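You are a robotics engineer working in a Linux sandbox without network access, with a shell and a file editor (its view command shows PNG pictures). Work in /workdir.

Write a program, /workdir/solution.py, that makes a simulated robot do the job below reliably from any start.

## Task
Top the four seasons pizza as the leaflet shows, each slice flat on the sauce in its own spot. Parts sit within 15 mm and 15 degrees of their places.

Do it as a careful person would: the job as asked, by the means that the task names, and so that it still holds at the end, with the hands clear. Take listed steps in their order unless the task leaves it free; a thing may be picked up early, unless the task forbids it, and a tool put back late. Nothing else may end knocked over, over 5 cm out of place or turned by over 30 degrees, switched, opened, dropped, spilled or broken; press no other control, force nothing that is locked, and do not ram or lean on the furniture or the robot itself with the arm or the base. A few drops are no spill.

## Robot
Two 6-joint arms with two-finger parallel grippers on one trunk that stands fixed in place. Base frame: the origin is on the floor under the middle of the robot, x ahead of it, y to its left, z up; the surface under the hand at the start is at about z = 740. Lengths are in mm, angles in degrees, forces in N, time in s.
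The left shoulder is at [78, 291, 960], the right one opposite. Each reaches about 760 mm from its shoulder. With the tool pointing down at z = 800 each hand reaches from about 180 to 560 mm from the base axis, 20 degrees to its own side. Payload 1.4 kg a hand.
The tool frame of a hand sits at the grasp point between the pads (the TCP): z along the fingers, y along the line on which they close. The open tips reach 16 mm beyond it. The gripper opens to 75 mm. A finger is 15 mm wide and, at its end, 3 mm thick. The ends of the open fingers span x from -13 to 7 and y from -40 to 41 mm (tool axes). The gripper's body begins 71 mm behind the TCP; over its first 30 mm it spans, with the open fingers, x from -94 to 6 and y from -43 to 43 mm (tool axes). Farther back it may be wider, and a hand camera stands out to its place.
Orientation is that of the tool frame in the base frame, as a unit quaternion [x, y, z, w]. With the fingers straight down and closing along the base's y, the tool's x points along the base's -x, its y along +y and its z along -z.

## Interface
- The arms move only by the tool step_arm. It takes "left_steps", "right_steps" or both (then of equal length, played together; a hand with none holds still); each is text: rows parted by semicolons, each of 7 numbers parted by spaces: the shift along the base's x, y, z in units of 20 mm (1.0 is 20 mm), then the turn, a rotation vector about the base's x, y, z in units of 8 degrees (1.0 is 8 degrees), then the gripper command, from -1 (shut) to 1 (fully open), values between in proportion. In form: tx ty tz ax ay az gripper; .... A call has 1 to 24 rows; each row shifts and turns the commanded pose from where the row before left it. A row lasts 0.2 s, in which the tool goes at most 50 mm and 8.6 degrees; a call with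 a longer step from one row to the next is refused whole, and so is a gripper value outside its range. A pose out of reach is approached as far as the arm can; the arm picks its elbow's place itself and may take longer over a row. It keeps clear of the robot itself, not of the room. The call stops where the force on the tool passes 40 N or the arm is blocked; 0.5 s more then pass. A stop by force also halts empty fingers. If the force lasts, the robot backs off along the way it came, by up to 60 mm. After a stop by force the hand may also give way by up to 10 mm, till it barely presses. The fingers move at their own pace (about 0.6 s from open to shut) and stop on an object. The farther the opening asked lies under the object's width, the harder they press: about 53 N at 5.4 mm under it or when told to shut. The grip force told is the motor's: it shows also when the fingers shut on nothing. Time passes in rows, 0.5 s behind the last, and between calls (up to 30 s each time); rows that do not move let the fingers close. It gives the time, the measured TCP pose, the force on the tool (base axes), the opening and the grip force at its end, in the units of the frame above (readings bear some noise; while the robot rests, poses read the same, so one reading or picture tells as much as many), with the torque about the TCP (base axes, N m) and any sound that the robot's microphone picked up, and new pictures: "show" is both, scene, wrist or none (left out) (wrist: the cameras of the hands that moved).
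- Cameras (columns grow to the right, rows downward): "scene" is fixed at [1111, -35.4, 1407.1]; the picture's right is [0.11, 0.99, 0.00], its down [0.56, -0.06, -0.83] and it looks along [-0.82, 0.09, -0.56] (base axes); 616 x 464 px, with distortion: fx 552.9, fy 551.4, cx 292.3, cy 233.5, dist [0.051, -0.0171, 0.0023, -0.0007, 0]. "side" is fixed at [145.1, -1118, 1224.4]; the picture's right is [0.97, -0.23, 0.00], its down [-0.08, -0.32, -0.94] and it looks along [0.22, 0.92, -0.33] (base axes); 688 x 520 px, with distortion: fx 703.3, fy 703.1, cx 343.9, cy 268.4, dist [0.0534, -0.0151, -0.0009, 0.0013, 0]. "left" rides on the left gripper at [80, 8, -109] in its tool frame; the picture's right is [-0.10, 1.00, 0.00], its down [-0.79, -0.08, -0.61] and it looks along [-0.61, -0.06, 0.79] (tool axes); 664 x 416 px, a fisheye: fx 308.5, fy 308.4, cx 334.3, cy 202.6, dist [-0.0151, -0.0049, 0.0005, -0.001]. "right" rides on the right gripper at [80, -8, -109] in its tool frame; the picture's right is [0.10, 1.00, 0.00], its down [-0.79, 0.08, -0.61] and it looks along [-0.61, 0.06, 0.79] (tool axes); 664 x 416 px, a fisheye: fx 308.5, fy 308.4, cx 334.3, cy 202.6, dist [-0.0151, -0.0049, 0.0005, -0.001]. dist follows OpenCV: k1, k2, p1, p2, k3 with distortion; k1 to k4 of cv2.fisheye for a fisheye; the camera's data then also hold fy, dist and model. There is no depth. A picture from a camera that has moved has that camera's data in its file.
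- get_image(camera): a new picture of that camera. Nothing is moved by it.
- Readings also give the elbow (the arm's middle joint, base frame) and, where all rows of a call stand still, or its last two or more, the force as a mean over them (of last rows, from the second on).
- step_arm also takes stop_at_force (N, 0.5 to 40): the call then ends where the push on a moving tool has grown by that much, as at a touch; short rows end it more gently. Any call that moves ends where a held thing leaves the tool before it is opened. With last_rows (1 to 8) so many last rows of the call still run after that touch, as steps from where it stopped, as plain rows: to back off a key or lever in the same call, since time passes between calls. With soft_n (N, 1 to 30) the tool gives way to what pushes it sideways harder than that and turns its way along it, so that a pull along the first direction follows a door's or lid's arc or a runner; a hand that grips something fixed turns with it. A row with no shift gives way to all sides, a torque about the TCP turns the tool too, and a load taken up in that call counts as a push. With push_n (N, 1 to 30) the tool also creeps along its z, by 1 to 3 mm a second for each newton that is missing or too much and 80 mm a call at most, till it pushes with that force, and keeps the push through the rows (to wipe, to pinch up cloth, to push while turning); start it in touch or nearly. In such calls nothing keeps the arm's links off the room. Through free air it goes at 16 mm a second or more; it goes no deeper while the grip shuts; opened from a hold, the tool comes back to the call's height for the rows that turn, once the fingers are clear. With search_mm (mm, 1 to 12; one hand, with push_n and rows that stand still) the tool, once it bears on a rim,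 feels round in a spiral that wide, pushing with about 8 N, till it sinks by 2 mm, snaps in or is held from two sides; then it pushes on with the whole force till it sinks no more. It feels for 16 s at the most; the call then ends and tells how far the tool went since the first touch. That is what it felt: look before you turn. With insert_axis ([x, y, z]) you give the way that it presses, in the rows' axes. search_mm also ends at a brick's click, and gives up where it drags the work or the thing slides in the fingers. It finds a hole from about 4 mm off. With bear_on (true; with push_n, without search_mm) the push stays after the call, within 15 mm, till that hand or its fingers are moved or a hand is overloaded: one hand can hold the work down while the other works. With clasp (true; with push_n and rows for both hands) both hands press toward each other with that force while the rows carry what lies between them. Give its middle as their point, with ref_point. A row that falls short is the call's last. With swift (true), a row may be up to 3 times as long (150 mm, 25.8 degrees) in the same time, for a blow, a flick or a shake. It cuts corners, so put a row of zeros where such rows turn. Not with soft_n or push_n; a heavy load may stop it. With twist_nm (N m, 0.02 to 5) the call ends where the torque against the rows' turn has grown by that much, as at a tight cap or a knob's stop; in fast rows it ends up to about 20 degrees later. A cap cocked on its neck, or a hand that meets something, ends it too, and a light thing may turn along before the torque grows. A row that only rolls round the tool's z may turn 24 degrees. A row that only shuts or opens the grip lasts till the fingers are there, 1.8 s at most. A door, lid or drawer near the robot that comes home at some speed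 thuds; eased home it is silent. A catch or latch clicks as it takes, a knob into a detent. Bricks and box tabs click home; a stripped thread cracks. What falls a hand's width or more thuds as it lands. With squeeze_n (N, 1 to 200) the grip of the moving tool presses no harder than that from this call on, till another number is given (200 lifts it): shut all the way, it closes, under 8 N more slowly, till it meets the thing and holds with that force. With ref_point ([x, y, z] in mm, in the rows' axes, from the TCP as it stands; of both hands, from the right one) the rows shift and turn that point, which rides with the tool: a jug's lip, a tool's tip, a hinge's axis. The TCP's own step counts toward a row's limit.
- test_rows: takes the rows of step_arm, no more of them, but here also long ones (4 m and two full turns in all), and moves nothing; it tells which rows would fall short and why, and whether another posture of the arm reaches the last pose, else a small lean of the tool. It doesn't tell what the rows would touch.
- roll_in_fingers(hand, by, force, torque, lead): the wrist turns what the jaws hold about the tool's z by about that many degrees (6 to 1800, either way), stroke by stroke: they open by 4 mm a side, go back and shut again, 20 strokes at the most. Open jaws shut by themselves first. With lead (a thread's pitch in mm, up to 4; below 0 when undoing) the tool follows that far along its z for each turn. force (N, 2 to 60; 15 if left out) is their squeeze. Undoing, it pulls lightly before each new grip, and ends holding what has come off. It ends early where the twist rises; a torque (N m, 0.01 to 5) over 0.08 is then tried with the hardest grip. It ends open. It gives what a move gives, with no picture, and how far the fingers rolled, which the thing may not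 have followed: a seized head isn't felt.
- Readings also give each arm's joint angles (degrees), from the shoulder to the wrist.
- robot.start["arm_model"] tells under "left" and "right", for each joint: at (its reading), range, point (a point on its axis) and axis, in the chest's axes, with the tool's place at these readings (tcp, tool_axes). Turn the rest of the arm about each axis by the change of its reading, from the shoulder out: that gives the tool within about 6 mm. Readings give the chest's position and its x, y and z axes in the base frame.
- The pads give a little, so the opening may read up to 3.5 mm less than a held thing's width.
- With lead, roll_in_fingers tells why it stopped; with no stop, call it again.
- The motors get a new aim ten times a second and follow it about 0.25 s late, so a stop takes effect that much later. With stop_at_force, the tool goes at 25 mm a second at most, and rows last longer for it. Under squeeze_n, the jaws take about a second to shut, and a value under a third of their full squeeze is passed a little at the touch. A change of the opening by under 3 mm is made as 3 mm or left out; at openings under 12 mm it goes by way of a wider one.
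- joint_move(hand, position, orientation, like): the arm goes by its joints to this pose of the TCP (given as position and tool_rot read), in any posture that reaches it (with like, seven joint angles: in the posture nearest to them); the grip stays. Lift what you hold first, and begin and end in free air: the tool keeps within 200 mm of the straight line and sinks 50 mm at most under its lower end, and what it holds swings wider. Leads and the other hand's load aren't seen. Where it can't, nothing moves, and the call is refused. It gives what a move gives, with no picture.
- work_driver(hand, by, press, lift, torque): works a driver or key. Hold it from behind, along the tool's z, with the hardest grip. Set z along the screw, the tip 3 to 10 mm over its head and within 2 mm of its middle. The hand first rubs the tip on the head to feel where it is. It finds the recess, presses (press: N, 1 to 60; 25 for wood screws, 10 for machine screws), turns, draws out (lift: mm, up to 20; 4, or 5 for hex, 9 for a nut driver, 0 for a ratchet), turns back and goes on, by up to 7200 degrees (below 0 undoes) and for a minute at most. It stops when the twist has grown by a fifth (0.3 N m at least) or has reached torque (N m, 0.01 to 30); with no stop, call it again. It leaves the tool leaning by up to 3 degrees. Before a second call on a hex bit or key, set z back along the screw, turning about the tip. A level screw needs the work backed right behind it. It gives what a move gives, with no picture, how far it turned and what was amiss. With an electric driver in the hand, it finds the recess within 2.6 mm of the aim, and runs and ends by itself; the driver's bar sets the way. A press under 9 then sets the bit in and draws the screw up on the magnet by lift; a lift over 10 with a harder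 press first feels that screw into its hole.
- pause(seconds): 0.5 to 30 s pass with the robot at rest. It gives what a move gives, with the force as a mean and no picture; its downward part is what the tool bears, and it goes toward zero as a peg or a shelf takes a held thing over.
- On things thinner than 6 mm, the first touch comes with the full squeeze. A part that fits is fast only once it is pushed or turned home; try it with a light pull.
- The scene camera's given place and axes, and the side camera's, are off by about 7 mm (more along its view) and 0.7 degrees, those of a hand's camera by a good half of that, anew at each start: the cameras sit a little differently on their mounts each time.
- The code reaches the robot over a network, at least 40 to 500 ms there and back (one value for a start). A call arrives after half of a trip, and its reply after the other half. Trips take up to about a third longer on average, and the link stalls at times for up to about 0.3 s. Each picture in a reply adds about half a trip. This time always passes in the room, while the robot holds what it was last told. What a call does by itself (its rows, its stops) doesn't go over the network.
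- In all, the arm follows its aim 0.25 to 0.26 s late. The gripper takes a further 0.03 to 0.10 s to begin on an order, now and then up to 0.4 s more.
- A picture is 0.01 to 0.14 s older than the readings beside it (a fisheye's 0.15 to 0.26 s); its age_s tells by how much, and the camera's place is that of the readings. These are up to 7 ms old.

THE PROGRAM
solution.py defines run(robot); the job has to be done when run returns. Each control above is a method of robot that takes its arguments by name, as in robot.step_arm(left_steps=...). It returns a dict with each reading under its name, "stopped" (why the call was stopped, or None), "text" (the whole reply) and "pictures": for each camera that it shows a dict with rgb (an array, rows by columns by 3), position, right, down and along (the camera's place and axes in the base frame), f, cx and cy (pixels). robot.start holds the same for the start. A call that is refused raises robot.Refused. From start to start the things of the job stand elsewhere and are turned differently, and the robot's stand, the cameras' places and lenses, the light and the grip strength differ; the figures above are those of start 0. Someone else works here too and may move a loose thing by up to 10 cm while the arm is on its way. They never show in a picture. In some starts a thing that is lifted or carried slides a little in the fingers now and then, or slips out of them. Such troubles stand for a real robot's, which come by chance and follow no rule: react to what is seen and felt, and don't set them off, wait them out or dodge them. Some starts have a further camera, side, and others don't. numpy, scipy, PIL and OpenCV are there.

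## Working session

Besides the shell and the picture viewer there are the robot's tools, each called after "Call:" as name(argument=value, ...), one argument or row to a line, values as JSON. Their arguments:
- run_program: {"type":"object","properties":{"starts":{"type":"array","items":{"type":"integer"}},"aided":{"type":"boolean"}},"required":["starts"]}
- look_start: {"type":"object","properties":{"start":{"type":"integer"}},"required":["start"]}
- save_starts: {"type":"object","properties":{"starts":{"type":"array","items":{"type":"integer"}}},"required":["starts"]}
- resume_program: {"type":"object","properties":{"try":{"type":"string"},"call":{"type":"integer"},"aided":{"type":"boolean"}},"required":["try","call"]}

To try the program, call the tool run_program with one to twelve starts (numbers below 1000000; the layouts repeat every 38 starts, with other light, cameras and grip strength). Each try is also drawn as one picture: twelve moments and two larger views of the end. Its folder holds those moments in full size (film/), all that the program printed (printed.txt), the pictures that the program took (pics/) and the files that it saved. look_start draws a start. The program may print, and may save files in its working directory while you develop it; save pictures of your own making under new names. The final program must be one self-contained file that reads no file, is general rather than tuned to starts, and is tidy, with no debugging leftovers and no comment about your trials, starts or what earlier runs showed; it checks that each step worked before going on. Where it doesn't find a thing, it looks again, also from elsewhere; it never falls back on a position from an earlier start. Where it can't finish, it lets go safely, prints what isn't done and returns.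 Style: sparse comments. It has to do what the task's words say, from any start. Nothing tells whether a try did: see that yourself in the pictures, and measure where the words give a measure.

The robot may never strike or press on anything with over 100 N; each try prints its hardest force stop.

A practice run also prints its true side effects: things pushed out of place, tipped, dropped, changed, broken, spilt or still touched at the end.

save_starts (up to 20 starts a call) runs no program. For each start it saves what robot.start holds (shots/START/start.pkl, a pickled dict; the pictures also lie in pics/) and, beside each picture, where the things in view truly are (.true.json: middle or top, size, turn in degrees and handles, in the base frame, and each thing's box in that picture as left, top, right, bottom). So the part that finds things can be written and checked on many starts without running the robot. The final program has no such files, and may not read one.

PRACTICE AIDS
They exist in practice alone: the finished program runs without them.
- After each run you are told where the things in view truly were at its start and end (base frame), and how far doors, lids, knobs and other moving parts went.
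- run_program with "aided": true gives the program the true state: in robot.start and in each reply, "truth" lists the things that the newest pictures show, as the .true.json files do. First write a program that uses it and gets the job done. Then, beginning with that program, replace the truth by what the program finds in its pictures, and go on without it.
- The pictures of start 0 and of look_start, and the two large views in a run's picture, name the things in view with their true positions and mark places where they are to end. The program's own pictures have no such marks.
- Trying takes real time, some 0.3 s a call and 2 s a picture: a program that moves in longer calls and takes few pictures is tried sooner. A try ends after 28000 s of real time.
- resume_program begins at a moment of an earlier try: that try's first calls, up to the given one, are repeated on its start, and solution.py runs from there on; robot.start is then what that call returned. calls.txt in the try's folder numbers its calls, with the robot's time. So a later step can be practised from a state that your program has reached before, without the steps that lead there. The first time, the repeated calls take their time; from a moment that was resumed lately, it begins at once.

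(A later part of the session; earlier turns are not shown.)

```bash
cd /workdir; cat src/e_world.py
```

```text
class Thing:
    def __init__(self, shape, pose):
        self.shape, self.pose = shape, pose
        self.sightings, self.misses, self.failed_yaws = [], 0, []

    def seen_in(self, view):
        return bool(self.sightings) and self.sightings[-1][0] is view

    @property
    def xy(self):
        return self.pose[0][:2]

    @property
    def yaw(self):
        return bearing(self.pose[1][:, 0])

    @property
    def floor(self):
        return self.pose[0][2] - self.shape.height

    def distance(self, xy):
        return self.shape.distance(turned(xy - self.xy, -self.yaw))

    def hull(self):
        rim = self.shape.footprint
        return placed(self.pose, np.vstack([lifted(rim, self.shape.rise), lifted(rim, -self.shape.height)]))

    def room_to_rims(self, xy, view, middle):
        """How far points are from straight edges near the thing, such as a tray's rim."""
        blind = view.free.copy()
        cv2.fillConvexPoly(blind, cv2.convexHull(view.project(self.hull() - self.pose[0] + middle)
                                                 .round().astype(np.int32)), 0)
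        angles, offsets = np.arange(0, 360, 3), np.arange(self.shape.radius - 3, self.shape.radius + 25)
        grid = (polar(offsets, angles[:, None])[:, :, None]
                + polar(np.arange(-45, 46, 3), angles[:, None] + 90)[:, None])
        ray = middle - view.pose[0]
        foot = middle - ray / ray[2] * (middle[2] - self.pose[0][2])
        pixels = view.project(lifted(foot[:2] + grid, self.floor + 5))
        light, seen = tints(view.sample(pixels))[2], view.sample(pixels, cv2.erode(blind, np.ones((7, 7)))) > 0
        seen = seen[:, 2:] & seen[:, :-2]
        steps = np.clip(light[:, 2:] - light[:, :-2], -0.2, 0.2) * seen
        rows, columns = np.nonzero(abs(steps.sum(-1)) > 0.075 * np.maximum(seen.sum(-1), 20))
        return np.min(offsets[columns + 1] - (xy - self.xy) @ polar(1, angles[rows]).T, axis=-1, initial=30)


class World:
    """One Kalman filter over both arms' errors and the poses of all things on the table."""

    def __init__(self):
        self.errors = np.tile(Arm.ERROR_MEAN, 2)
        self.doubt = np.diag(np.tile(Arm.ERROR_SPREAD, 2) ** 2)
        self.things, self.laid, self.last_yaw = [], [], None

    def all_of(self, shape):
        return [thing for thing in self.things if thing.shape is shape]

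    @property
    def base(self):
        return next(iter(self.all_of(BASE)), None)

    def slices(self):
        return [thing for thing in self.things if not isinstance(thing.shape, Wide)]

    def toppings(self):
        """The slices that lie on the base."""
        return [thing for thing in self.slices()
                if self.base and norm(thing.xy - self.base.xy) < BASE.radius and thing.floor > BOARD_TOP]

    def room(self, xy, z, without=None):
        """How far points at height z are from the things that reach above them."""
        tall = [thing for thing in self.things if thing is not without and thing.pose[0][2] + thing.shape.rise > z]
        return np.min([np.full(xy.shape[:-1], 30.0)] + [thing.distance(xy) for thing in tall], axis=0)

    def slots(self, thing):
        return len(self.errors) + 6 * self.things.index(thing) + np.arange(6)

    def add(self, thing, spread, carrier=None):
        grown = np.eye(len(self.doubt) + 6, len(self.doubt))
        if carrier:
            grown[-6:, self.slots(carrier)] = carry(thing.pose[0] - carrier.pose[0])
        self.doubt = grown @ self.doubt @ grown.T
        self.things.append(thing)
        self.loosen(thing, spread)

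    def lay(self, shape, pose):
        self.add(Thing(shape, pose), [2.5, 2.5, 0.5, 0.7, 0.7, 4], self.base)

    def forget(self, thing):
        slots = self.slots(thing)
        self.doubt = np.delete(np.delete(self.doubt, slots, 0), slots, 1)
        self.things.remove(thing)

    def forget_base(self):
        """Drops the base, keeping in mind how the toppings lie on it."""
        if self.base:
            self.laid = [(thing.shape, joined(inverted(self.base.pose), thing.pose)) for thing in self.toppings()]
            self.last_yaw = self.base.yaw
            for thing in self.toppings() + [self.base]:
                self.forget(thing)

    def laid_on(self, pose):
        return [Thing(shape, joined(pose, offset)) for shape, offset in self.laid]

    def refit(self, view, fit):
        """Toppings hide the waves of the crust, so they and its last turn tell how the base lies."""
        def pose(turn):
            return moved(fit.pose, np.r_[0, 0, 0, (self.last_yaw + turn - bearing(fit.pose[1][:, 0])) * UP])

        def likeness(turn):
            traces = [thing.shape.stands_out(view, thing.pose) for thing in self.laid_on(pose(turn))]
            return np.clip(traces, 0, 0.4).sum() - min(abs(turn), 25) / 40

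        best = pose(max(range(-180, 180, 4), key=likeness))
        with view.without(thing.hull() for thing in self.laid_on(best)):
            return BASE.measure(view, best)

    def restore_toppings(self):
        if self.base:
            for thing in self.slices():
                if norm(thing.xy - self.base.xy) < BASE.radius + 10:
                    self.forget(thing)
            for thing in self.laid_on(self.base.pose):
                self.lay(thing.shape, thing.pose)

    def loosen(self, thing, spread):
        self.doubt[self.slots(thing), self.slots(thing)] += np.square(spread)

    def drift(self, hand, degrees):
        """What is left of an arm's error belongs to its posture, and fades as that changes."""
        kept, slots = 0.98 * np.exp(-degrees / 25), hand.slots[-6:]
        self.errors[slots] *= kept
        self.doubt[slots] *= kept
        self.doubt[:, slots] *= kept
        self.doubt[slots, slots] += (1 - kept ** 2) * Arm.ERROR_SPREAD[-6:] ** 2

    def sensitivity(self, hand, thing):
        """How the thing's pose, as the camera sees it, changes with the filter's state."""
        H = np.zeros((6, len(self.doubt)))
        H[:, self.slots(thing)] = np.eye(6)
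        H[:, hand.slots] = -carry(thing.pose[0] - hand.view.pose[0]) @ hand.camera_slopes
        return H

    def absorb(self, hand, thing, fit):
        """Takes in a sighting, unless it is too far from what was expected."""
        values, axes = np.linalg.eigh(fit.information)
        axes, values = axes.T[values > 2e-3], values[values > 2e-3]
        miss = axes @ step_between(thing.pose, fit.pose) - axes @ fit.pull / values
        noise = np.diag(1 / values) + axes @ thing.shape.bias(hand.view, fit.pose) @ axes.T
        H = axes @ self.sensitivity(hand, thing)
        S = H @ self.doubt @ H.T + noise
        if miss @ np.linalg.solve(S, miss) > 22:
            return False
        gain = np.linalg.solve(S, H @ self.doubt).T
        self.doubt -= gain @ S @ gain.T
        step = gain @ miss
        self.errors += step[:len(self.errors)]
        for other in self.things:
            other.pose = moved(other.pose, step[self.slots(other)])
        thing.sightings, thing.misses = thing.sightings[-2:] + [(hand.view, fit.pose)], 0
        hand.view.pose = joined(hand.pose(), hand.mount)
        return True

    def levels(self, shape, xy):
        """The heights at which a face may lie there, the likeliest first, with their spread and tilt."""
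        if shape is BASE:
            return [(SAUCE + 0.3, 0.8, 0.7), (SAUCE, 5, 4)]
        if shape is BOARD:
            return [(BOARD_TOP, 0.5, 0.2)]
        top, base = shape.height, self.base
        if base and norm(xy - base.xy) < BASE.face:
            return [(SAUCE - SINK + top, 0.6, 0.7), (SAUCE + top + 6, 4, 12)]
        flat = (TABLE + 2 + top, 2.5, 0.7) if shape is TOMATO else (TRAY + top, 1.0, 0.7)
        return [flat, (BOARD_TOP + top, 8, 12)]

    def admit(self, hand, thing, fit):
        ray = fit.pose[0] - hand.view.pose[0]
        near = norm(ray) < 260 or thing.shape is BASE
        for z, spread, tilt in self.levels(thing.shape, fit.pose[0][:2])[:1 + near]:
            thing.pose = (hand.view.pose[0] + ray * (z - hand.view.pose[0][2]) / ray[2],
                          spin(UP * np.radians(bearing(fit.pose[1][:, 0]))))
            self.add(thing, [30, 30, spread, tilt, tilt, 30])
            if self.absorb(hand, thing, fit) and thing.floor > TABLE - 4:
                return True
            self.forget(thing)
        return False

    def doubt_about(self, hand, thing):
        H = self.sensitivity(hand, thing)[:3]
        return np.sqrt(np.trace(H @ self.doubt @ H.T))

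    def sighting(self, hand, thing):
        """How much of a thing is in this picture, and its fit there if one is found."""
        view, shape = hand.view, thing.shape
        outline = placed(thing.pose, shape.outline(eye_of(view, thing.pose))[0])
        sight = view.shows(view.project(outline)).mean()
        if sight < shape.least_sight or norm(thing.pose[0] - view.pose[0]) > shape.sight_range:
            return 0, None
        doubt = self.doubt_about(hand, thing)
        fit = shape.measure(view, thing.pose) if doubt < 6 else None
        if not fit and (doubt < 10 or isinstance(shape, Wide)):  # else a slice may be mistaken for its neighbour
            span = 12 + 3 * doubt if isinstance(shape, Wide) else 24
            fit = next(shape.search(view, thing.xy, thing.pose[0][2], span, 2), None)
            fit = fit and (shape.measure(view, (fit.pose[0], thing.pose[1])) or fit)
        if fit and thing is not min(self.all_of(shape), key=lambda other: aside(view, fit.pose, other.pose)):
            return sight, None
        return sight, fit

    def track_base(self, hand):
        base = self.base
        with hand.view.without(thing.hull() for thing in self.toppings()):
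            sight, fit = self.sighting(hand, base)
            overhead = sight > 0.3 and norm(hand.view.pose[0][:2] - base.xy) < 190
            if fit and self.absorb(hand, base, fit) or not overhead:
                return
            if fit and norm(fit.pose[0] - base.pose[0]) < 6:
                for thing in self.toppings() + [base]:
                    self.loosen(thing, [3, 3, 0.3, 0.3, 0.3, 2])
                if self.absorb(hand, base, fit) or fit.sight < 0.6:
                    return
            base.misses += 1
            if fit or base.misses > 1 or not BASE.looks_right(hand.view, base.pose):
                self.forget_base()

    def track(self, hand, thing):
        """Follows a slice. Only a clear, close look may tell that it has gone or lies otherwise."""
        sight, fit = self.sighting(hand, thing)
        ray = hand.view.pose[0] - thing.pose[0]
        distance = norm(ray)
        if fit and self.absorb(hand, thing, fit) or sight < 0.8 or distance > min(320, 2 * ray[2]):
            return
        if not fit:
            trace = thing.shape.stands_out(hand.view, thing.pose)
            thing.misses += distance < 230 and not (trace > 0.1 and thing in self.toppings())
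            if trace < 0.04 and self.doubt_about(hand, thing) < 5 or thing.misses > bool(thing.sightings):
                self.forget(thing)
        elif distance < 230:
            self.loosen(thing, [6, 6, 0, 0, 0, 10])
            if not self.absorb(hand, thing, fit):
                self.forget(thing)
                self.admit(hand, thing, fit)

    def discover(self, hand, shape, count):
        """Looks over the whole picture for things of a kind, till `count` of them are known."""
        view, base = hand.view, self.base
        ahead = view.pose[0][:2] + 160 * unit(view.pose[1][:2, 2])
        areas = [(ahead, TRAY + shape.height, 380)]
        if shape is BASE:
            areas = [(ahead, SAUCE, 300)]
        elif shape is BOARD:
            areas = [(base.xy, BOARD_TOP, 170)]
        elif base:
            areas.append((base.xy, SAUCE + shape.height, BASE.radius))
        for middle, z, span in areas:
            if len(self.all_of(shape)) >= count:
                return
            fits = shape.search(view, middle, z, span, count + 6)
            if shape is BASE and self.laid:
                fits = filter(None, (self.refit(view, fit) for fit in fits))
            for fit in fits:
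                place = fit.pose[0]
                taken = any(aside(view, fit.pose, thing.pose) < 1.2 * shape.face + 2 * self.doubt_about(hand, thing)
                            for thing in self.all_of(shape))
                on_table = (WORK_AREA[0] < place[:2]).all() and (place[:2] < WORK_AREA[1]).all()
                plain = (fit.sight > shape.least_sight + 0.2 and fit.support > shape.least_support + 0.15
                         and norm(place - view.pose[0]) < shape.sight_range)
                if on_table and plain and not taken and len(self.all_of(shape)) < count:
                    self.admit(hand, Thing(shape, fit.pose), fit)

    def observe(self, hand):
        for thing in self.things:
            self.loosen(thing, [0.1, 0.1, 0.03, 0.02, 0.02, 0.05])
        view = hand.view
        if self.base:
            self.track_base(hand)
        if not self.base and hand.reading[0][2] > SAUCE + 65:  # from closer, too little of it shows
            self.discover(hand, BASE, 1)
            self.restore_toppings()
        for thing in sorted(self.slices(), key=lambda thing: norm(thing.pose[0] - view.pose[0])):
            self.track(hand, thing)
        if not self.base:
            return
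        for shape, places in LEAFLET:
            self.discover(hand, shape, len(places) - (hand.held is not None and hand.held.shape is shape))
        with view.without([self.base.hull()]):
            for board in self.all_of(BOARD):
                fit = self.sighting(hand, board)[1]
                if fit and not self.absorb(hand, board, fit) and fit.sight > board.shape.least_sight + 0.2:
                    self.forget(board)
            self.discover(hand, BOARD, 1)
```

```bash
cd /workdir; cat src/f_hand.py
```

```text
def tool_pose(stance):
    """A stance is x and y between the pads, z of the fingertips, yaw and pitch."""
    R = attitude(*stance[3:])
    return stance[:3] - np.r_[(R @ PAD)[:2], min(R[2] @ NEAR_TIP, R[2] @ FAR_TIP)], R


def at_height(stance, z):
    return np.r_[stance[:2], z, stance[3:]]


def camera_pose(picture):
    axes = np.array([picture[key] for key in ("right", "down", "along")]).T
    return np.array(picture["position"]), Rotation.from_matrix(axes).as_matrix()


class Hand:
    """One arm, steered by where its fingers truly are."""

    def __init__(self, robot, side, world):
        self.robot, self.side, self.world = robot, side, world
        self.arm = Arm(robot.start, side)
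        self.slots = np.arange(36) + 36 * (side == "right")
        self.outward = 1 if side == "left" else -1
        self.q, self.slack = self.arm.rest, np.zeros(6)
        self.read(robot.start)
        self.stay()
        self.opening, self.squeeze_limit = self.width, 200
        self.held = self.hold = self.origin = self.view = self.camera_slopes = None

        picture = robot.start["pictures"][side]
        self.mount = self.nominal = joined(inverted(self.reading), camera_pose(picture))
        self.mount_fits = []
        self.find_mount(picture)
        view = View(picture, joined(self.pose(), self.mount))
        view.cover_gripper(self.pose(), self.width)
        self.gains = view.white_balance(WORK_AREA.mean(0), TABLE)

    def read(self, reply):
        def value(name):
            return reply[f"{self.side}_{name}"]

        self.reading = np.array(value("position")), Rotation.from_quat(value("tool_rot")).as_matrix()
        self.width, self.squeeze = value("width"), value("finger_force")
        q = np.radians(value("joint angles"))[self.arm.joints]
        turn = np.degrees(q - self.q)
        self.q, self.slack = q, np.where(abs(turn) > 0.15, np.sign(turn), self.slack)
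        self.world.drift(self, norm(turn))

    def pose(self, change=0):
        true = self.arm.true_pose(self.q, self.slack, self.world.errors[self.slots] + change)
        return moved(self.reading, step_between(self.arm.forward(self.q)[:2], true))

    def stay(self):
        """Takes the place where the hand has stopped as the one it was sent to."""
        t, R = self.pose()
        angles = bearing(R[:, 1]) - 90, -np.degrees(np.arcsin(R[2, 0]))
        self.command, self.target = self.reading, None
        self.stance = self.unwound(np.r_[t - tool_pose(np.r_[0, 0, 0, angles])[0], angles])

    def heading(self, xy):
        return bearing(xy - self.arm.foot[:2])

    def unwound(self, stance):
        heading = self.heading(stance[:2])
        return np.r_[stance[:3], heading + wrap(stance[3] - heading), stance[4]]

    def reaches(self, stance, margin=7):
        """Whether the arm can stand there, clear of the trunk and with its camera above all things."""
        goal = tool_pose(stance)
        camera = placed(goal, BULGES[0])
        if abs(wrap(stance[3] - self.heading(stance[:2]))) > 100 or self.world.room(camera[:2], camera[2] - 23) < 20:
            return False
        q = self.arm.inverse(goal, 0, self.world.errors[self.slots], margin)
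        return q is not None and all((norm(np.maximum(placed(pose, BULGES)[:, ::2] - TRUNK_EDGE, 0)) > BULGE_ROOM).all()
                                     for pose in (goal, self.arm.forward(q)[:2]))

    def aim(self, stance, origin, again):
        """Joints and reading at a stance, and the command that gets there from `origin` against friction."""
        goal, errors = tool_pose(stance), self.world.errors[self.slots]
        q = self.arm.inverse(goal, self.slack, errors, margin=0)
        if q is None:
            return self.q, *[moved(goal, step_between(self.pose(), self.reading))] * 2
        target, slopes = self.arm.forward(q)[:2], self.arm.slopes(q)
        way = np.clip(np.linalg.solve(slopes, step_between(origin, target)) / 0.15, -1, 1)
        target = moved(target, step_between(self.arm.true_pose(q, np.where(abs(way) < 1, self.slack, way), errors), goal))
        lead = self.arm.sticking(q)
        if again:
            lead = np.clip(np.sign(way) * np.linalg.solve(slopes, step_between(origin, self.command)), lead, lead + 0.3)
        return q, target, moved(target, slopes @ (lead * way))

    def send(self, poses, openings):
        """Commands a row for each pose. False if the robot stopped or fell short on the way."""
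        rows = []
        for pose, opening in zip(poses, openings):
            step = step_between(self.command, pose) / np.repeat([20, 8], 3)
            rows.append(" ".join(f"{value:.4f}" for value in [*step, min(opening / 37.5 - 1, 1)]))
            self.command, self.opening = pose, opening
        for first in range(0, len(rows), 24):
            steps = {f"{self.side}_steps": ";".join(rows[first:first + 24])}
            try:
                reply = self.robot.step_arm(**steps, squeeze_n=self.squeeze_limit)
                self.read(reply)
                failed = reply["stopped"] or f"{self.side} hand out of reach" in reply["text"]
            except self.robot.Refused as refusal:
                print("A move was refused:", refusal)
                failed = True
            if failed:
                self.stay()
                return False
        return True

    def move(self, *stances, pace=40, again=False):
        """Straight legs through the stances, at up to `pace` mm a row.

        A stretched arm lags and sways, so it goes slower and is given time to come to rest.
        """
        poses, q, target, command = [], self.q, self.reading, self.command
        for stance in stances:
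            start, end, elbow = self.stance, self.unwound(stance), q[2]
            before = step_between(tool_pose(start), command)
            q, target, command = self.aim(end, target, again)
            whole, change = end - start, step_between(tool_pose(end), command) - before
            speed = pace * np.clip(np.degrees(min(elbow, q[2])) / 65, 0.6, 1)
            effort = max(norm(whole[:3] + change[:3]) / speed, (norm(whole[3:]) + norm(change[3:])) / 7.5)
            count = int(np.ceil(effort + min(2, 2 * effort - 0.6))) or 1
            speeds = np.minimum(np.minimum(np.arange(count) + 1, count - np.arange(count)), 3)
            poses += [moved(tool_pose(start + part * whole), before + part * change)
                      for part in np.cumsum(speeds) / speeds.sum()]
            poses += [command] * 2 * int(q[2] < np.radians(48))
            self.stance = end
        self.target = target
        return self.send(poses, [self.opening] * len(poses))

    def miss(self):
        return step_between(self.pose(), tool_pose(self.stance))[:3]

    def shift(self, stance, within=1.5):
        """A short, slow and exact move. Gives the distance that is left."""
        for count in range(5):
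            if not self.move(stance, pace=15, again=count > 0):
                return np.inf
            if norm(self.miss()) < within + 0.4 * count or count and self.miss()[2] < -6:
                break
        return norm(self.miss())

    def tow(self, pace):
        """Makes up for the way by which a load has kept the hand back, then eases off."""
        for _ in range(2):
            short = np.r_[self.miss()[:2], 0, 0, 0, 0]
            if norm(short) < 3:
                break
            parts = np.linspace(0, 1, 3 + int(norm(short) / pace))[1:]
            if not self.send([moved(self.command, part * short) for part in parts], [self.opening] * len(parts)):
                return False
        return self.move(self.stance, pace=15)

    def rise(self, z=CLEAR, pace=20):
        return self.stance[2] > z - 1 or self.move(at_height(self.stance, z), pace=pace)

    def travel(self, stance):
        """Up, across and down."""
        legs = [at_height(self.stance, CLEAR)] * int(self.stance[2] < CLEAR - 1)
        legs += [at_height(stance, CLEAR)] * int(stance[2] < CLEAR - 1)
        return self.move(*legs, stance, pace=30 if self.held else 45)

    def set_fingers(self, *openings):
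        self.send([self.command] * len(openings), openings)

    def open(self, opening):
        self.opening = opening
        for _ in range(3):
            if opening - self.width > 2 or self.width - opening > 3:
                self.set_fingers(opening)
        self.squeeze_limit = 200

    def shut(self):
        """Closes on the crust and keeps up a light squeeze. Gives the width of what is held."""
        self.squeeze_limit = 4
        for _ in range(3):
            self.set_fingers(0, 0, 0)
            if self.squeeze > 2:
                break
        return self.width

    def pinch(self, width):
        """Closes on a soft slice by the opening alone.

        A set squeeze overshoots and dents it, and so does a step begun in touch. So the fingers
        stop short of it and then take their least step: one of 3 mm, made when over 2 are asked.
        """
        near, raised = width + 1.8, False
        for count in range(9):
            self.set_fingers(near + 0.1 * (count % 3))
            reached = self.width
            if self.squeeze >= 0.55 and reached > width + 1.2 and not raised:  # the tips rub on the tray
                self.set_fingers(near + 7)
                raised = self.move(at_height(self.stance, self.stance[2] + 2), pace=15)
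                continue
            clear = reached > near - 0.45 and self.squeeze < 0.4
            for step in (2.15, 2.4):
                if clear and self.width > reached - 1.2:
                    self.set_fingers(self.width - step)
            self.opening = self.width + 0.6
            if self.squeeze >= 1 or self.squeeze >= 0.4 and self.felt() >= 1:
                return True
            if self.width < reached - 1.2 or self.squeeze >= 0.4:
                near = self.width + 1.9 + self.squeeze / 2
            self.set_fingers(near + 7)
        return False

    def felt(self):
        self.set_fingers(self.opening)
        return self.squeeze

    def holds(self):
        """Whether the fingers still feel something; the reading is noisy, so a low one is repeated."""
        return self.squeeze >= 0.35 or self.felt() >= 0.35 or self.felt() >= 0.35

    def find_mount(self, picture):
        """Tells from the fingers in its picture how the camera sits on the hand."""
        fit = Fingers(self.width).locate(View(picture, self.nominal))
        if fit.support > 0.75:
            self.mount_fits.append(step_between(self.nominal, joined(inverted(fit.pose), self.nominal)))
            self.mount = moved(self.nominal, np.median(self.mount_fits, axis=0))

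    def settle(self):
        """Waits till the arm rests in free air, where a miss tells that the command isn't as known here."""
        for _ in range(3):
            before = self.reading[0]
            self.read(self.robot.pause(seconds=0.5))
            if norm(self.reading[0] - before) < 3:
                break
        if self.stance[2] > SAUCE + 12:
            off = np.clip(step_between(self.target or self.reading, self.reading), -3, 3)
            step = step_between(self.reading, self.command) + 0.2 * off
            self.command = moved(self.reading, self.arm.trailing(self.q, step))
        self.target = None

    def look(self):
        self.settle()  # a picture is older than the pose that comes with it
        self.study(self.robot.get_image(camera=self.side)["pictures"][self.side])

    def study(self, picture):
        self.reading = joined(camera_pose(picture), inverted(self.nominal))
        if len(self.mount_fits) < 5 and self.width > 70:
            self.find_mount(picture)
        tool = self.pose()
        view = self.view = View(picture, joined(tool, self.mount), self.gains)
        view.cover_gripper(tool, self.width)
        self.camera_slopes = 100 * np.array([step_between(view.pose, joined(self.pose(change), self.mount))
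                                             for change in 0.01 * np.eye(36)]).T
        if self.held:
            self.check_hold(view, tool)
        self.world.observe(self)

    def check_hold(self, view, tool):
        """Measures how the held slice, which gives a little, sits between the fingers."""
        thing, across = self.held, tool[1][:, 1]
        t, R = thing.pose = joined(tool, self.hold)
        natural = np.ptp(thing.shape.footprint @ (across @ R)[:2])
        squash = np.eye(3) - np.clip(1 - (self.width + 1) / natural, 0, 0.2) * np.outer(across, across)
        guess = t, squash @ R
        fit = (thing.shape.measure(view, guess, (2, 2, 1.5, 4, 4, 6))
               or thing.shape.measure(view, thing.shape.align(view, guess), (5, 5, 3, 12, 12, 12)))
        if fit and norm(fit.pose[0] - t) < 15:
            ray = unit(fit.pose[0] - view.pose[0])  # along it, the slice's size tells too little
            thing.pose = (fit.pose[0] + ray * (ray @ (t - fit.pose[0])),
                          Rotation.from_matrix(np.linalg.solve(squash, fit.pose[1])).as_matrix())
            thing.sightings = [(view, thing.pose)]
            self.hold = joined(inverted(tool), thing.pose)
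        view.cover(thing.hull(), 3)
```

```bash
cd /workdir; cat src/g_job.py
```

```text
TURNS = np.arange(-180, 180, 10.0)
PITCHES = (14, 20, 26, 31, 36, 40, 43, 46)
# Pitches to pick and to place at. Next to the trunk only an upright hand has room.
TRANSFERS = [(pitch, pitch) for pitch in PITCHES] + [(0, 0), (0, 14), (0, 26), (-12, 14)]
MARGINS = [(9, 0), (6, 10), (4, 30), (2, 70)]  # to the joints' limits, and the cost of each


def crowding(gap, wanted):
    return np.maximum(wanted - gap, 0) ** 2


class Grip:
    """A slice between the pads, with the hand turned by `turn` against it."""

    def __init__(self, shape, turn):
        outline = turned(shape.footprint, -turn)
        across = outline[:, 1]
        along = sum(outline[abs(across - end) < 0.5, 0].mean() for end in (across.min(), across.max()))
        self.turn, self.width = turn, np.ptp(across)
        self.middle = turned(np.array([along, across.min() + across.max()]) / 2, turn)

    def fingers(self, play):
        """Points of the fingertips in the slice's frame, opened by `play` a side."""
        points = [[x, side * (self.width / 2 + y)] for x in (-10, -4, 3, 10)
                  for y in (0, play + 3.5) for side in (1, -1)]
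        return self.middle + turned(points, self.turn)

    def stance(self, xy, yaw, z, pitch):
        return np.r_[xy + turned(self.middle, yaw), z, yaw + self.turn, pitch]


class Spot:
    """A place of the leaflet, which goes with the base."""

    def __init__(self, world, shape, offset):
        self.world, self.shape, self.offset = world, shape, offset

    @property
    def yaw(self):
        return self.world.base.yaw + LEAFLET_UP

    @property
    def xy(self):
        return self.world.base.xy + turned(self.offset, self.yaw)

    def holds(self, thing):
        flat = thing.floor < self.world.base.pose[0][2] + 3.5 and thing.pose[1][2, 2] > np.cos(np.radians(9))
        upright = thing.shape is not MUSHROOM or abs(wrap(thing.yaw - self.yaw)) < 10
        return thing.shape is self.shape and norm(thing.xy - self.xy) < 11 and flat and upright

    def blocked_by(self, thing):
        return thing.distance(self.xy) < self.shape.radius - 8

    def filled(self):
        return self.world.base is not None and any(map(self.holds, self.world.things))


class Job:
    def __init__(self, robot):
        self.world = World()
        self.hands = [Hand(robot, side, self.world) for side in ("left", "right")]
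        self.spots = [Spot(self.world, shape, polar(*place)) for shape, places in LEAFLET for place in places]
        self.busy = list(self.hands)
        self.slippery = []  # bearings on the base at which the crust slipped

    def use(self, hand):
        """Parks the other hand out of the way."""
        for other in self.busy:
            if other is not hand:
                other.travel(np.array([300, 420 * other.outward, 900, 0, 0]))
        self.busy = [hand]
        return hand

    def nearest_hands(self, xy):
        return sorted(self.hands, key=lambda hand: norm(xy - hand.arm.foot[:2]) - 60 * (hand in self.busy))

    def open_spots(self):
        return [spot for spot in self.spots if not spot.filled()]

    def spot_for(self, thing):
        """The first open spot of a slice's kind on which no other lies."""
        others = [other for other in self.spare(self.world.toppings()) if other is not thing]
        free = [spot for spot in self.open_spots()
                if spot.shape is thing.shape and not any(map(spot.blocked_by, others))]
        return min(free, key=lambda spot: not spot.blocked_by(thing), default=None)

    def spare(self, things):
        return [thing for thing in things if not any(spot.holds(thing) for spot in self.spots)]

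    def look_from(self, hand, *stance):
        stance = np.array(stance, float)
        if not hand.reaches(stance):
            return False
        hand.opening = 75
        self.use(hand).travel(stance)
        hand.look()
        return True

    def search(self, hands, found):
        """Looks over the table, ever more closely, till `found` says so."""
        rounds = [[(420, 300, 860, 8), (580, 300, 850, 26), (280, 300, 860, 0)],
                  [(340, 420, 845, 0), (540, 420, 845, 14), (580, 140, 845, 26), (460, 200, 845, 14), (300, 140, 850, 0)],
                  [(x, y, 830, (x - 260) / 10) for y in (440, 300, 160, 20) for x in (300, 400, 500, 580)]]
        for places in rounds:
            for hand in hands:
                for x, y, z, pitch in places:
                    if found():
                        return True
                    y *= hand.outward
                    self.look_from(hand, x, y, z, hand.heading(np.array([x, y])) / 2, pitch)
        return bool(found())

    def look_at_base(self, hand, xy, slant=0):
        """A picture of the whole base from above."""
        yaw = hand.heading(xy) + slant
        return any(self.look_from(hand, *xy - polar(back, yaw), z, yaw, pitch) for back, z, pitch
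                   in ((55, 865, 10), (70, 855, 14), (90, 850, 20), (110, 845, 26), (140, 845, 32)))

    def find_base(self, near=None):
        """Takes the base's pose afresh, from close by."""
        world = self.world
        for slant in (0, 0, 30, -30):
            if near is None:
                if not self.search(self.hands, lambda: world.base):
                    return False
                near = world.base.xy
            world.forget_base()
            for hand in self.nearest_hands(near):
                if not world.base:
                    self.look_at_base(hand, near, slant)
            if world.base and norm(world.base.xy - near) < 45:
                return True
            near = world.base.xy if world.base else None
        return world.base is not None

    def find_board(self):
        """Looks with the idle hand too, then all round the base for as long as that hides the board."""
        middle, hands = self.world.base.xy, sorted(self.hands, key=lambda hand: hand in self.busy)
        self.look_at_base(hands[0], middle)
        for hand, side in itertools.product(hands, (0, -90, 90, 180)):
            if not self.world.all_of(BOARD):
                self.look_at_base(hand, middle + polar(70, side))

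    def seat(self, spots=()):
        """Where the base is to lie: the middle of its board, as nearly as the reach to the spots allows."""
        middle = (self.world.all_of(BOARD) or [self.world.base])[0].xy
        places = middle + square(120, 3).reshape(-1, 2)
        reach = [norm(places + spot.offset - self.hands[spot.shape not in (TOMATO, MUSHROOM)].arm.foot[:2])
                 for spot in spots]
        return places[(norm(places - middle) + 10 * (np.max(reach, axis=0, initial=625) - 625)).argmin()]

    def plan_stroke(self, seat):
        """The best way to slide the base by its crust: a hand and its stances.

        Drawn sideways by the crust, the base turns about a point beyond its middle.
        """
        base, pivot = self.world.base, 80
        to_turn = wrap(-LEAFLET_UP - base.yaw)
        side, turn, pull = np.mgrid[0:360:10, -50:51:2.5, -50:101:4].reshape(3, -1)

        def middle(part, i=slice(None)):
            half = side[i] + part * turn[i] / 2
            swing = 2 * pivot * np.sin(np.radians(part * turn[i] / 2))
            return base.xy + polar(part * pull[i], half) + polar(swing, half + 90)

        def amiss(part):
            off = norm(middle(part) - seat)
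            return abs(to_turn - part * turn) + 0.6 * off + 3 * np.maximum(off - 40, 0)

        cost = amiss(1) + 0.05 * np.maximum(-pull, 0)
        cost += sum(20 * (abs(wrap(side - base.yaw - slipped)) < 25) for slipped in self.slippery)
        best = np.ravel([np.flatnonzero(side == one)[np.argsort(cost[side == one])[[0, 30, 120]]]
                         for one in np.unique(side)])
        plans = []
        for i in best[(amiss(1) < amiss(0) - 3)[best]]:
            parts = np.linspace(0, 1, 4)
            path = middle(parts, i) + polar(115, side[i] + parts * turn[i])
            z = placed(base.pose, lifted(polar(105, side[i] - base.yaw), 0))[2] + 1.5
            inner = base.xy + polar(96, side[i] + np.array([-5, 0, 5]))
            if self.world.room(inner, z, base).min() < 4 or path[:, 0].max() > seat[0] + 140:
                continue
            for hand in self.hands:
                yaws = side[i] + parts * turn[i] + 90
                yaws += 180 * (abs(wrap(yaws.mean() - hand.heading(path.mean(0)))) > 90)
                plans += [(cost[i] + 0.5 * pitch + 2 * (hand not in self.busy), hand,
                           np.c_[lifted(path, z), yaws, [pitch] * 4]) for pitch in PITCHES[:5]]
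        for _, hand, stances in sorted(plans, key=lambda plan: plan[0]):
            if all(map(hand.reaches, stances[[0, 3, 1]])):
                return hand, stances
        return None

    def stroke(self, hand, stances):
        """Pinches the crust and slides the base. Gives where its middle should now be."""
        base = self.world.base
        before = base.pose[0]
        hand.opening = 38
        self.use(hand).travel(at_height(stances[0], stances[0, 2] + 22))
        hand.open(38)
        hand.look()
        if base not in self.world.things or norm(base.pose[0] - before) > 12:
            return base.xy
        stances = stances + np.r_[base.pose[0] - before - 6 * UP, 0, 0]  # bearing lightly on the sauce
        end, held = base.xy, False
        if (hand.shift(at_height(stances[0], stances[0, 2] + 10), 2) < 5
                and hand.move(stances[0], pace=15, again=True) and 9 < hand.shut() < 25):
            held = hand.move(*stances[1:], pace=20) and hand.tow(15)
            end = hand.stance[:2] + turned(base.xy - stances[0, :2], hand.stance[3] - stances[0, 3])
        if not held:
            self.slippery.append(bearing(stances[0, :2] - base.xy) - base.yaw)
        hand.open(32)
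        hand.rise()
        return end

    def push(self, seat):
        """Eases the base along from behind, which leaves toppings at rest. False if no hand can."""
        base = self.world.base
        way = bearing(seat - base.xy)
        path = lifted([base.xy - polar(140, way), seat - polar(127, way)], BOARD_TOP + 6)
        for pitch, hand in itertools.product((26, 20, 14, 31, 36, 0), self.nearest_hands(path[1, :2])):
            yaw = way + 180 * (abs(wrap(way - hand.heading(path[0, :2]))) > 90)
            start, end = np.c_[path, [[yaw, pitch]] * 2]
            if hand.reaches(start) and hand.reaches(end):
                hand.opening = 75
                self.use(hand).travel(at_height(start, CLEAR))
                if hand.shift(start, 2) < 4 and hand.move(end, pace=4) and hand.tow(4):
                    hand.move(end - np.r_[polar(10, way), 0, 0, 0], pace=10)
                hand.rise()
                return True
        return False

    def seat_base(self):
        """Slides and turns the base till it lies on its board the way up that the leaflet shows."""
        world, spots = self.world, self.open_spots()
        for _ in range(14):
            if not world.base:
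                return
            seat = self.seat(spots)
            there = norm(world.base.xy - seat) < 9
            if world.toppings():
                if there or not self.push(seat):
                    return
                self.find_base(seat)
            else:
                plan = not (there and abs(wrap(world.base.yaw + LEAFLET_UP)) < 5) and self.plan_stroke(seat)
                if not plan:
                    return
                self.find_base(self.stroke(*plan))

    def seated(self):
        base = self.world.base
        return base and norm(base.xy - self.seat()) < 12 and abs(wrap(base.yaw + LEAFLET_UP)) < 13

    def pick_costs(self, thing, grips):
        points = thing.xy + turned([grip.fingers(4) for grip in grips], thing.yaw)
        room = self.world.room(points, thing.floor + 3, thing).min(-1)
        widths = np.array([grip.width for grip in grips])
        cost = crowding(room, 5) + 1000 * (widths > widths.min() + 1.8)
        if thing not in self.world.toppings():
            rims = [thing.room_to_rims(points, view, pose[0]).min(-1) for view, pose in thing.sightings]
            cost += np.mean(crowding(np.array(rims), 5), axis=0) if rims else 0
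        cost += (30 * polar(1, TURNS + thing.yaw + 90) @ thing.pose[1][:2, 2]) ** 2
        for yaw in thing.failed_yaws:
            cost += 40 * (abs(wrap(2 * (TURNS + thing.yaw - yaw))) < 50)
        return cost

    def place_costs(self, spot, grips, without=None):
        """For each grip: how crowded the best place round the spot is, and that place."""
        shifts = square(6, 1).reshape(-1, 2)
        aim = spot.xy + 0.03 * (self.seat() - self.world.base.xy)  # toppings lag when the base is pushed
        places = aim + shifts[norm(shifts) < 6.1]
        outline = places[:, None] + turned(spot.shape.footprint, spot.yaw)
        cost = 2 * crowding(self.world.room(outline, SAUCE + 3, without).min(-1), 4.5)
        cost += 0.35 * norm(places - aim) ** 2
        for other in self.spots:
            if other is not spot and norm(other.xy - spot.xy) < 65 and not other.filled():
                cost += 0.5 * crowding(other.shape.distance(turned(outline - other.xy, -other.yaw)).min(-1), 6)
        best = np.argsort(cost)[:40]
        fingers = places[best, None] + turned([grip.fingers(2) for grip in grips], spot.yaw)[:, None]
        cost = cost[best] + crowding(self.world.room(fingers, SAUCE + 3, without).min(-1), 4)
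        return cost.min(1), places[best[cost.argmin(1)]]

    def plan_transfer(self, thing, spot, hands):
        """The hand, pitch and grip that best take a slice to a spot."""
        grips = [Grip(thing.shape, turn) for turn in TURNS]
        picking, placing = self.pick_costs(thing, grips), self.place_costs(spot, grips, thing)[0]
        twist = abs(wrap(TURNS[:, None] - TURNS)) * (thing.shape is MUSHROOM)
        plans = []
        for hand in hands:
            strain = [(wrap(TURNS + at.yaw - hand.heading(at.xy)) / 40) ** 2 for at in (thing, spot)]
            if norm(hand.stance[:2] - thing.xy) < 25:
                strain[0] += 5 * (abs(wrap(TURNS + thing.yaw - hand.stance[3])) > 6)
            cost = (picking + strain[0])[:, None] + placing + strain[1] + np.where(twist > 0, 300 + 5 * twist, 0)
            pairs = np.argwhere((cost < 1000) & (strain[0] < 12)[:, None] & (strain[1] < 7))
            for (first, last), (margin, risk) in itertools.product(TRANSFERS, MARGINS):
                risk += 0.6 * abs(first - 14) + 3 * max(first - 40, 0) + last - first
                plans += [(cost[i, j] + risk, hand, first, last, margin, i, j) for i, j in pairs]

        @functools.cache
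        def reaches(hand, pitch, margin, i, at):
            z = thing.floor if at is thing else SAUCE
            return hand.reaches(grips[i].stance(at.xy, at.yaw, z + 3, pitch), margin)

        for _, hand, first, last, margin, i, j in sorted(plans, key=lambda plan: plan[0]):
            if reaches(hand, first, margin, i, thing) and reaches(hand, last, margin, j, spot):
                return hand, first, grips[i]
        return None

    def hover(self, thing, spot):
        """Brings a hand over a slice and looks at it. Gives the hand, pitch and grip, or None."""
        hands, hand = self.nearest_hands(thing.xy), None
        for count in range(4):
            plan = self.plan_transfer(thing, spot, hands)
            if not plan:
                break
            _, pitch, grip = plan
            stance = grip.stance(thing.xy, thing.yaw, max(thing.pose[0][2] + 18, SAUCE + 16), pitch)
            if hand and thing.seen_in(hand.view) and (count > 2 or norm(hand.unwound(stance) - hand.stance) < 18):
                return plan
            hand = self.use(plan[0])
            hands, hand.opening = [hand], grip.width + 9
            hand.travel(stance)
            hand.look()
            if not self.world.base or thing not in self.spare(self.world.slices()):
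                return None
        thing.failed_yaws.append(hand.stance[3] if hand else 0)
        return None

    def pick(self, thing, spot):
        """Takes up a slice. Gives the hand that holds it, or None."""
        plan = self.hover(thing, spot)
        if not plan:
            return None
        hand, pitch, grip = plan
        stance = grip.stance(thing.xy, thing.yaw, thing.floor + 4 - abs(pitch - 14) / 25, pitch)
        hand.open(grip.width + 9)
        thing.failed_yaws.append(stance[3])
        if (hand.shift(at_height(stance, thing.pose[0][2] + 4), 2) < 4 and hand.shift(stance) < 3
                and hand.pinch(grip.width)):
            t, R = joined(inverted(hand.pose()), thing.pose)
            t[1] = turned(-grip.middle, -grip.turn)[1]
            if hand.rise() and hand.holds():
                hand.held, hand.hold, hand.origin = thing, (t, R), stance
                self.world.forget(thing)
                return hand
        hand.open(grip.width + 9)
        hand.rise()
        hand.look()
        return None

    def landing(self, hand, spot):
        """The stance that stands the held slice in its spot, or None if there is no way."""
        base, shape, level = self.world.base, hand.held.shape, hand.origin[4]
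        in_hand = -bearing((attitude(0, level) @ hand.hold[1])[:, 0])
        twists = np.array([0, -4, 4, -8, 8]) if shape is MUSHROOM else TURNS
        turns = twists + (in_hand if shape is MUSHROOM else hand.stance[3] - spot.yaw)
        costs, places = self.place_costs(spot, [Grip(shape, turn) for turn in turns])
        costs += (wrap(spot.yaw + turns - hand.heading(spot.xy)) / 40) ** 2
        if shape is MUSHROOM:
            costs += 3 * twists ** 2
        elif norm(hand.stance[:2] - spot.xy) < 25:
            costs += 5 * (twists != 0)
        pitches = [level] + [pitch for pitch in PITCHES if 0 < pitch - level <= 26]
        plans = [(cost + risk + 3 * (pitch - level) + 5 * (pitch != hand.stance[4]), i, pitch, margin - 1)
                 for i, cost in enumerate(costs) for pitch in pitches for margin, risk in MARGINS]
        for _, i, pitch, margin in sorted(plans):
            stance = np.r_[0, 0, 0, spot.yaw + turns[i], pitch]
            pose = joined(tool_pose(stance), hand.hold)
            lowest = placed(pose, lifted(shape.footprint, -shape.height))[:, 2].min()
            sauce = placed(base.pose, lifted(turned(places[i] - base.xy, -base.yaw), 0))[2]
            height = np.clip(-lowest - SINK / 2, 1, 8 + (pitch - level) / 4)
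            stance[:3] = *places[i] - placed(pose, -shape.height * UP)[:2], sauce + height
            if hand.reaches(stance, margin):
                return hand.unwound(stance)
        return None

    def let_go(self, hand):
        thing, hand.held = hand.held, None
        thing.pose = joined(hand.pose(), hand.hold)
        hand.open(hand.width + 6.5)
        hand.rise(pace=15)
        return thing

    def place(self, hand, spot):
        """Carries the held slice to a spot and lets it go there, else puts it back."""
        world, shape = self.world, hand.held.shape
        looked = False
        for _ in range(5):
            stance = self.landing(hand, spot) if world.base and hand.holds() else None
            if stance is None:
                break
            above = at_height(stance, stance[2] + 16)
            if not looked or norm(above - hand.stance) > 8:
                looked = hand.travel(above) and hand.holds()
                if looked:
                    hand.look()
                    spot = world.base and self.spot_for(hand.held)
                    if not spot:
                        break
                continue
            aside = norm(step_between(hand.pose(), tool_pose(above))[:2])
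            looked = (aside < 1.2 or hand.shift(above, 1.2) < 4) and hand.holds() and hand.shift(stance) < 6
            if looked:
                thing = self.let_go(hand)
                foot, top = placed(thing.pose, -shape.height * UP), world.base.pose[0][2] - SINK + shape.height
                world.lay(shape, (lifted(foot[:2], top), spin(UP * np.radians(thing.yaw))))
                hand.look()
                return
        if hand.holds():
            hand.travel(at_height(hand.origin, hand.origin[2] + 16))
            hand.shift(at_height(hand.origin, hand.origin[2] + 1))
        self.let_go(hand)
        hand.opening = 75
        hand.move(at_height(hand.stance, 835))
        hand.look()

    def next_slice(self):
        """The slice to move next: one that lies in the way of the leaflet's next step, else one for it."""
        world, shape = self.world, self.open_spots()[0].shape
        spots = [spot for spot in self.open_spots() if spot.shape is shape]
        strays = [thing for thing in self.spare(world.toppings())
                  if thing.shape is shape or any(spot.blocked_by(thing) for spot in spots)]
        for thing in sorted(strays, key=lambda thing: -thing.floor):
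            if self.spot_for(thing):
                return thing
        hands = self.hands if shape in (TOMATO, MUSHROOM) else self.hands[::-1]
        self.search(hands, lambda: not world.base or spots[0].filled() or self.spare(world.all_of(shape)))
        return min(self.spare(world.all_of(shape)) if world.base else [], default=None,
                   key=lambda thing: norm(thing.xy - spots[0].xy) + 300 * len(thing.failed_yaws))

    def work(self):
        world = self.world
        for _ in range(36):
            if not world.base:
                for board in world.all_of(BOARD):
                    world.forget(board)
                if not self.find_base():
                    return
                self.find_board()
                self.seat_base()
            elif self.open_spots():
                first, thing = self.open_spots()[0], self.next_slice()
                spot = thing and self.spot_for(thing)
                hand = spot and self.pick(thing, spot)
                if hand:
                    self.place(hand, spot)
                elif world.base and not spot and not first.filled():
                    return
            else:
                self.look_at_base(self.nearest_hands(world.base.xy)[0], world.base.xy)
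                if not self.open_spots() and not self.seated():
                    self.seat_base()
                if not self.open_spots():
                    return


def run(robot):
    job = Job(robot)
    job.work()
    job.use(None)
    missing = [BASE.name] * (not job.seated()) + [spot.shape.name for spot in job.open_spots()]
    print("Not done: " + ", ".join(missing) if missing else "The pizza is topped.")
```

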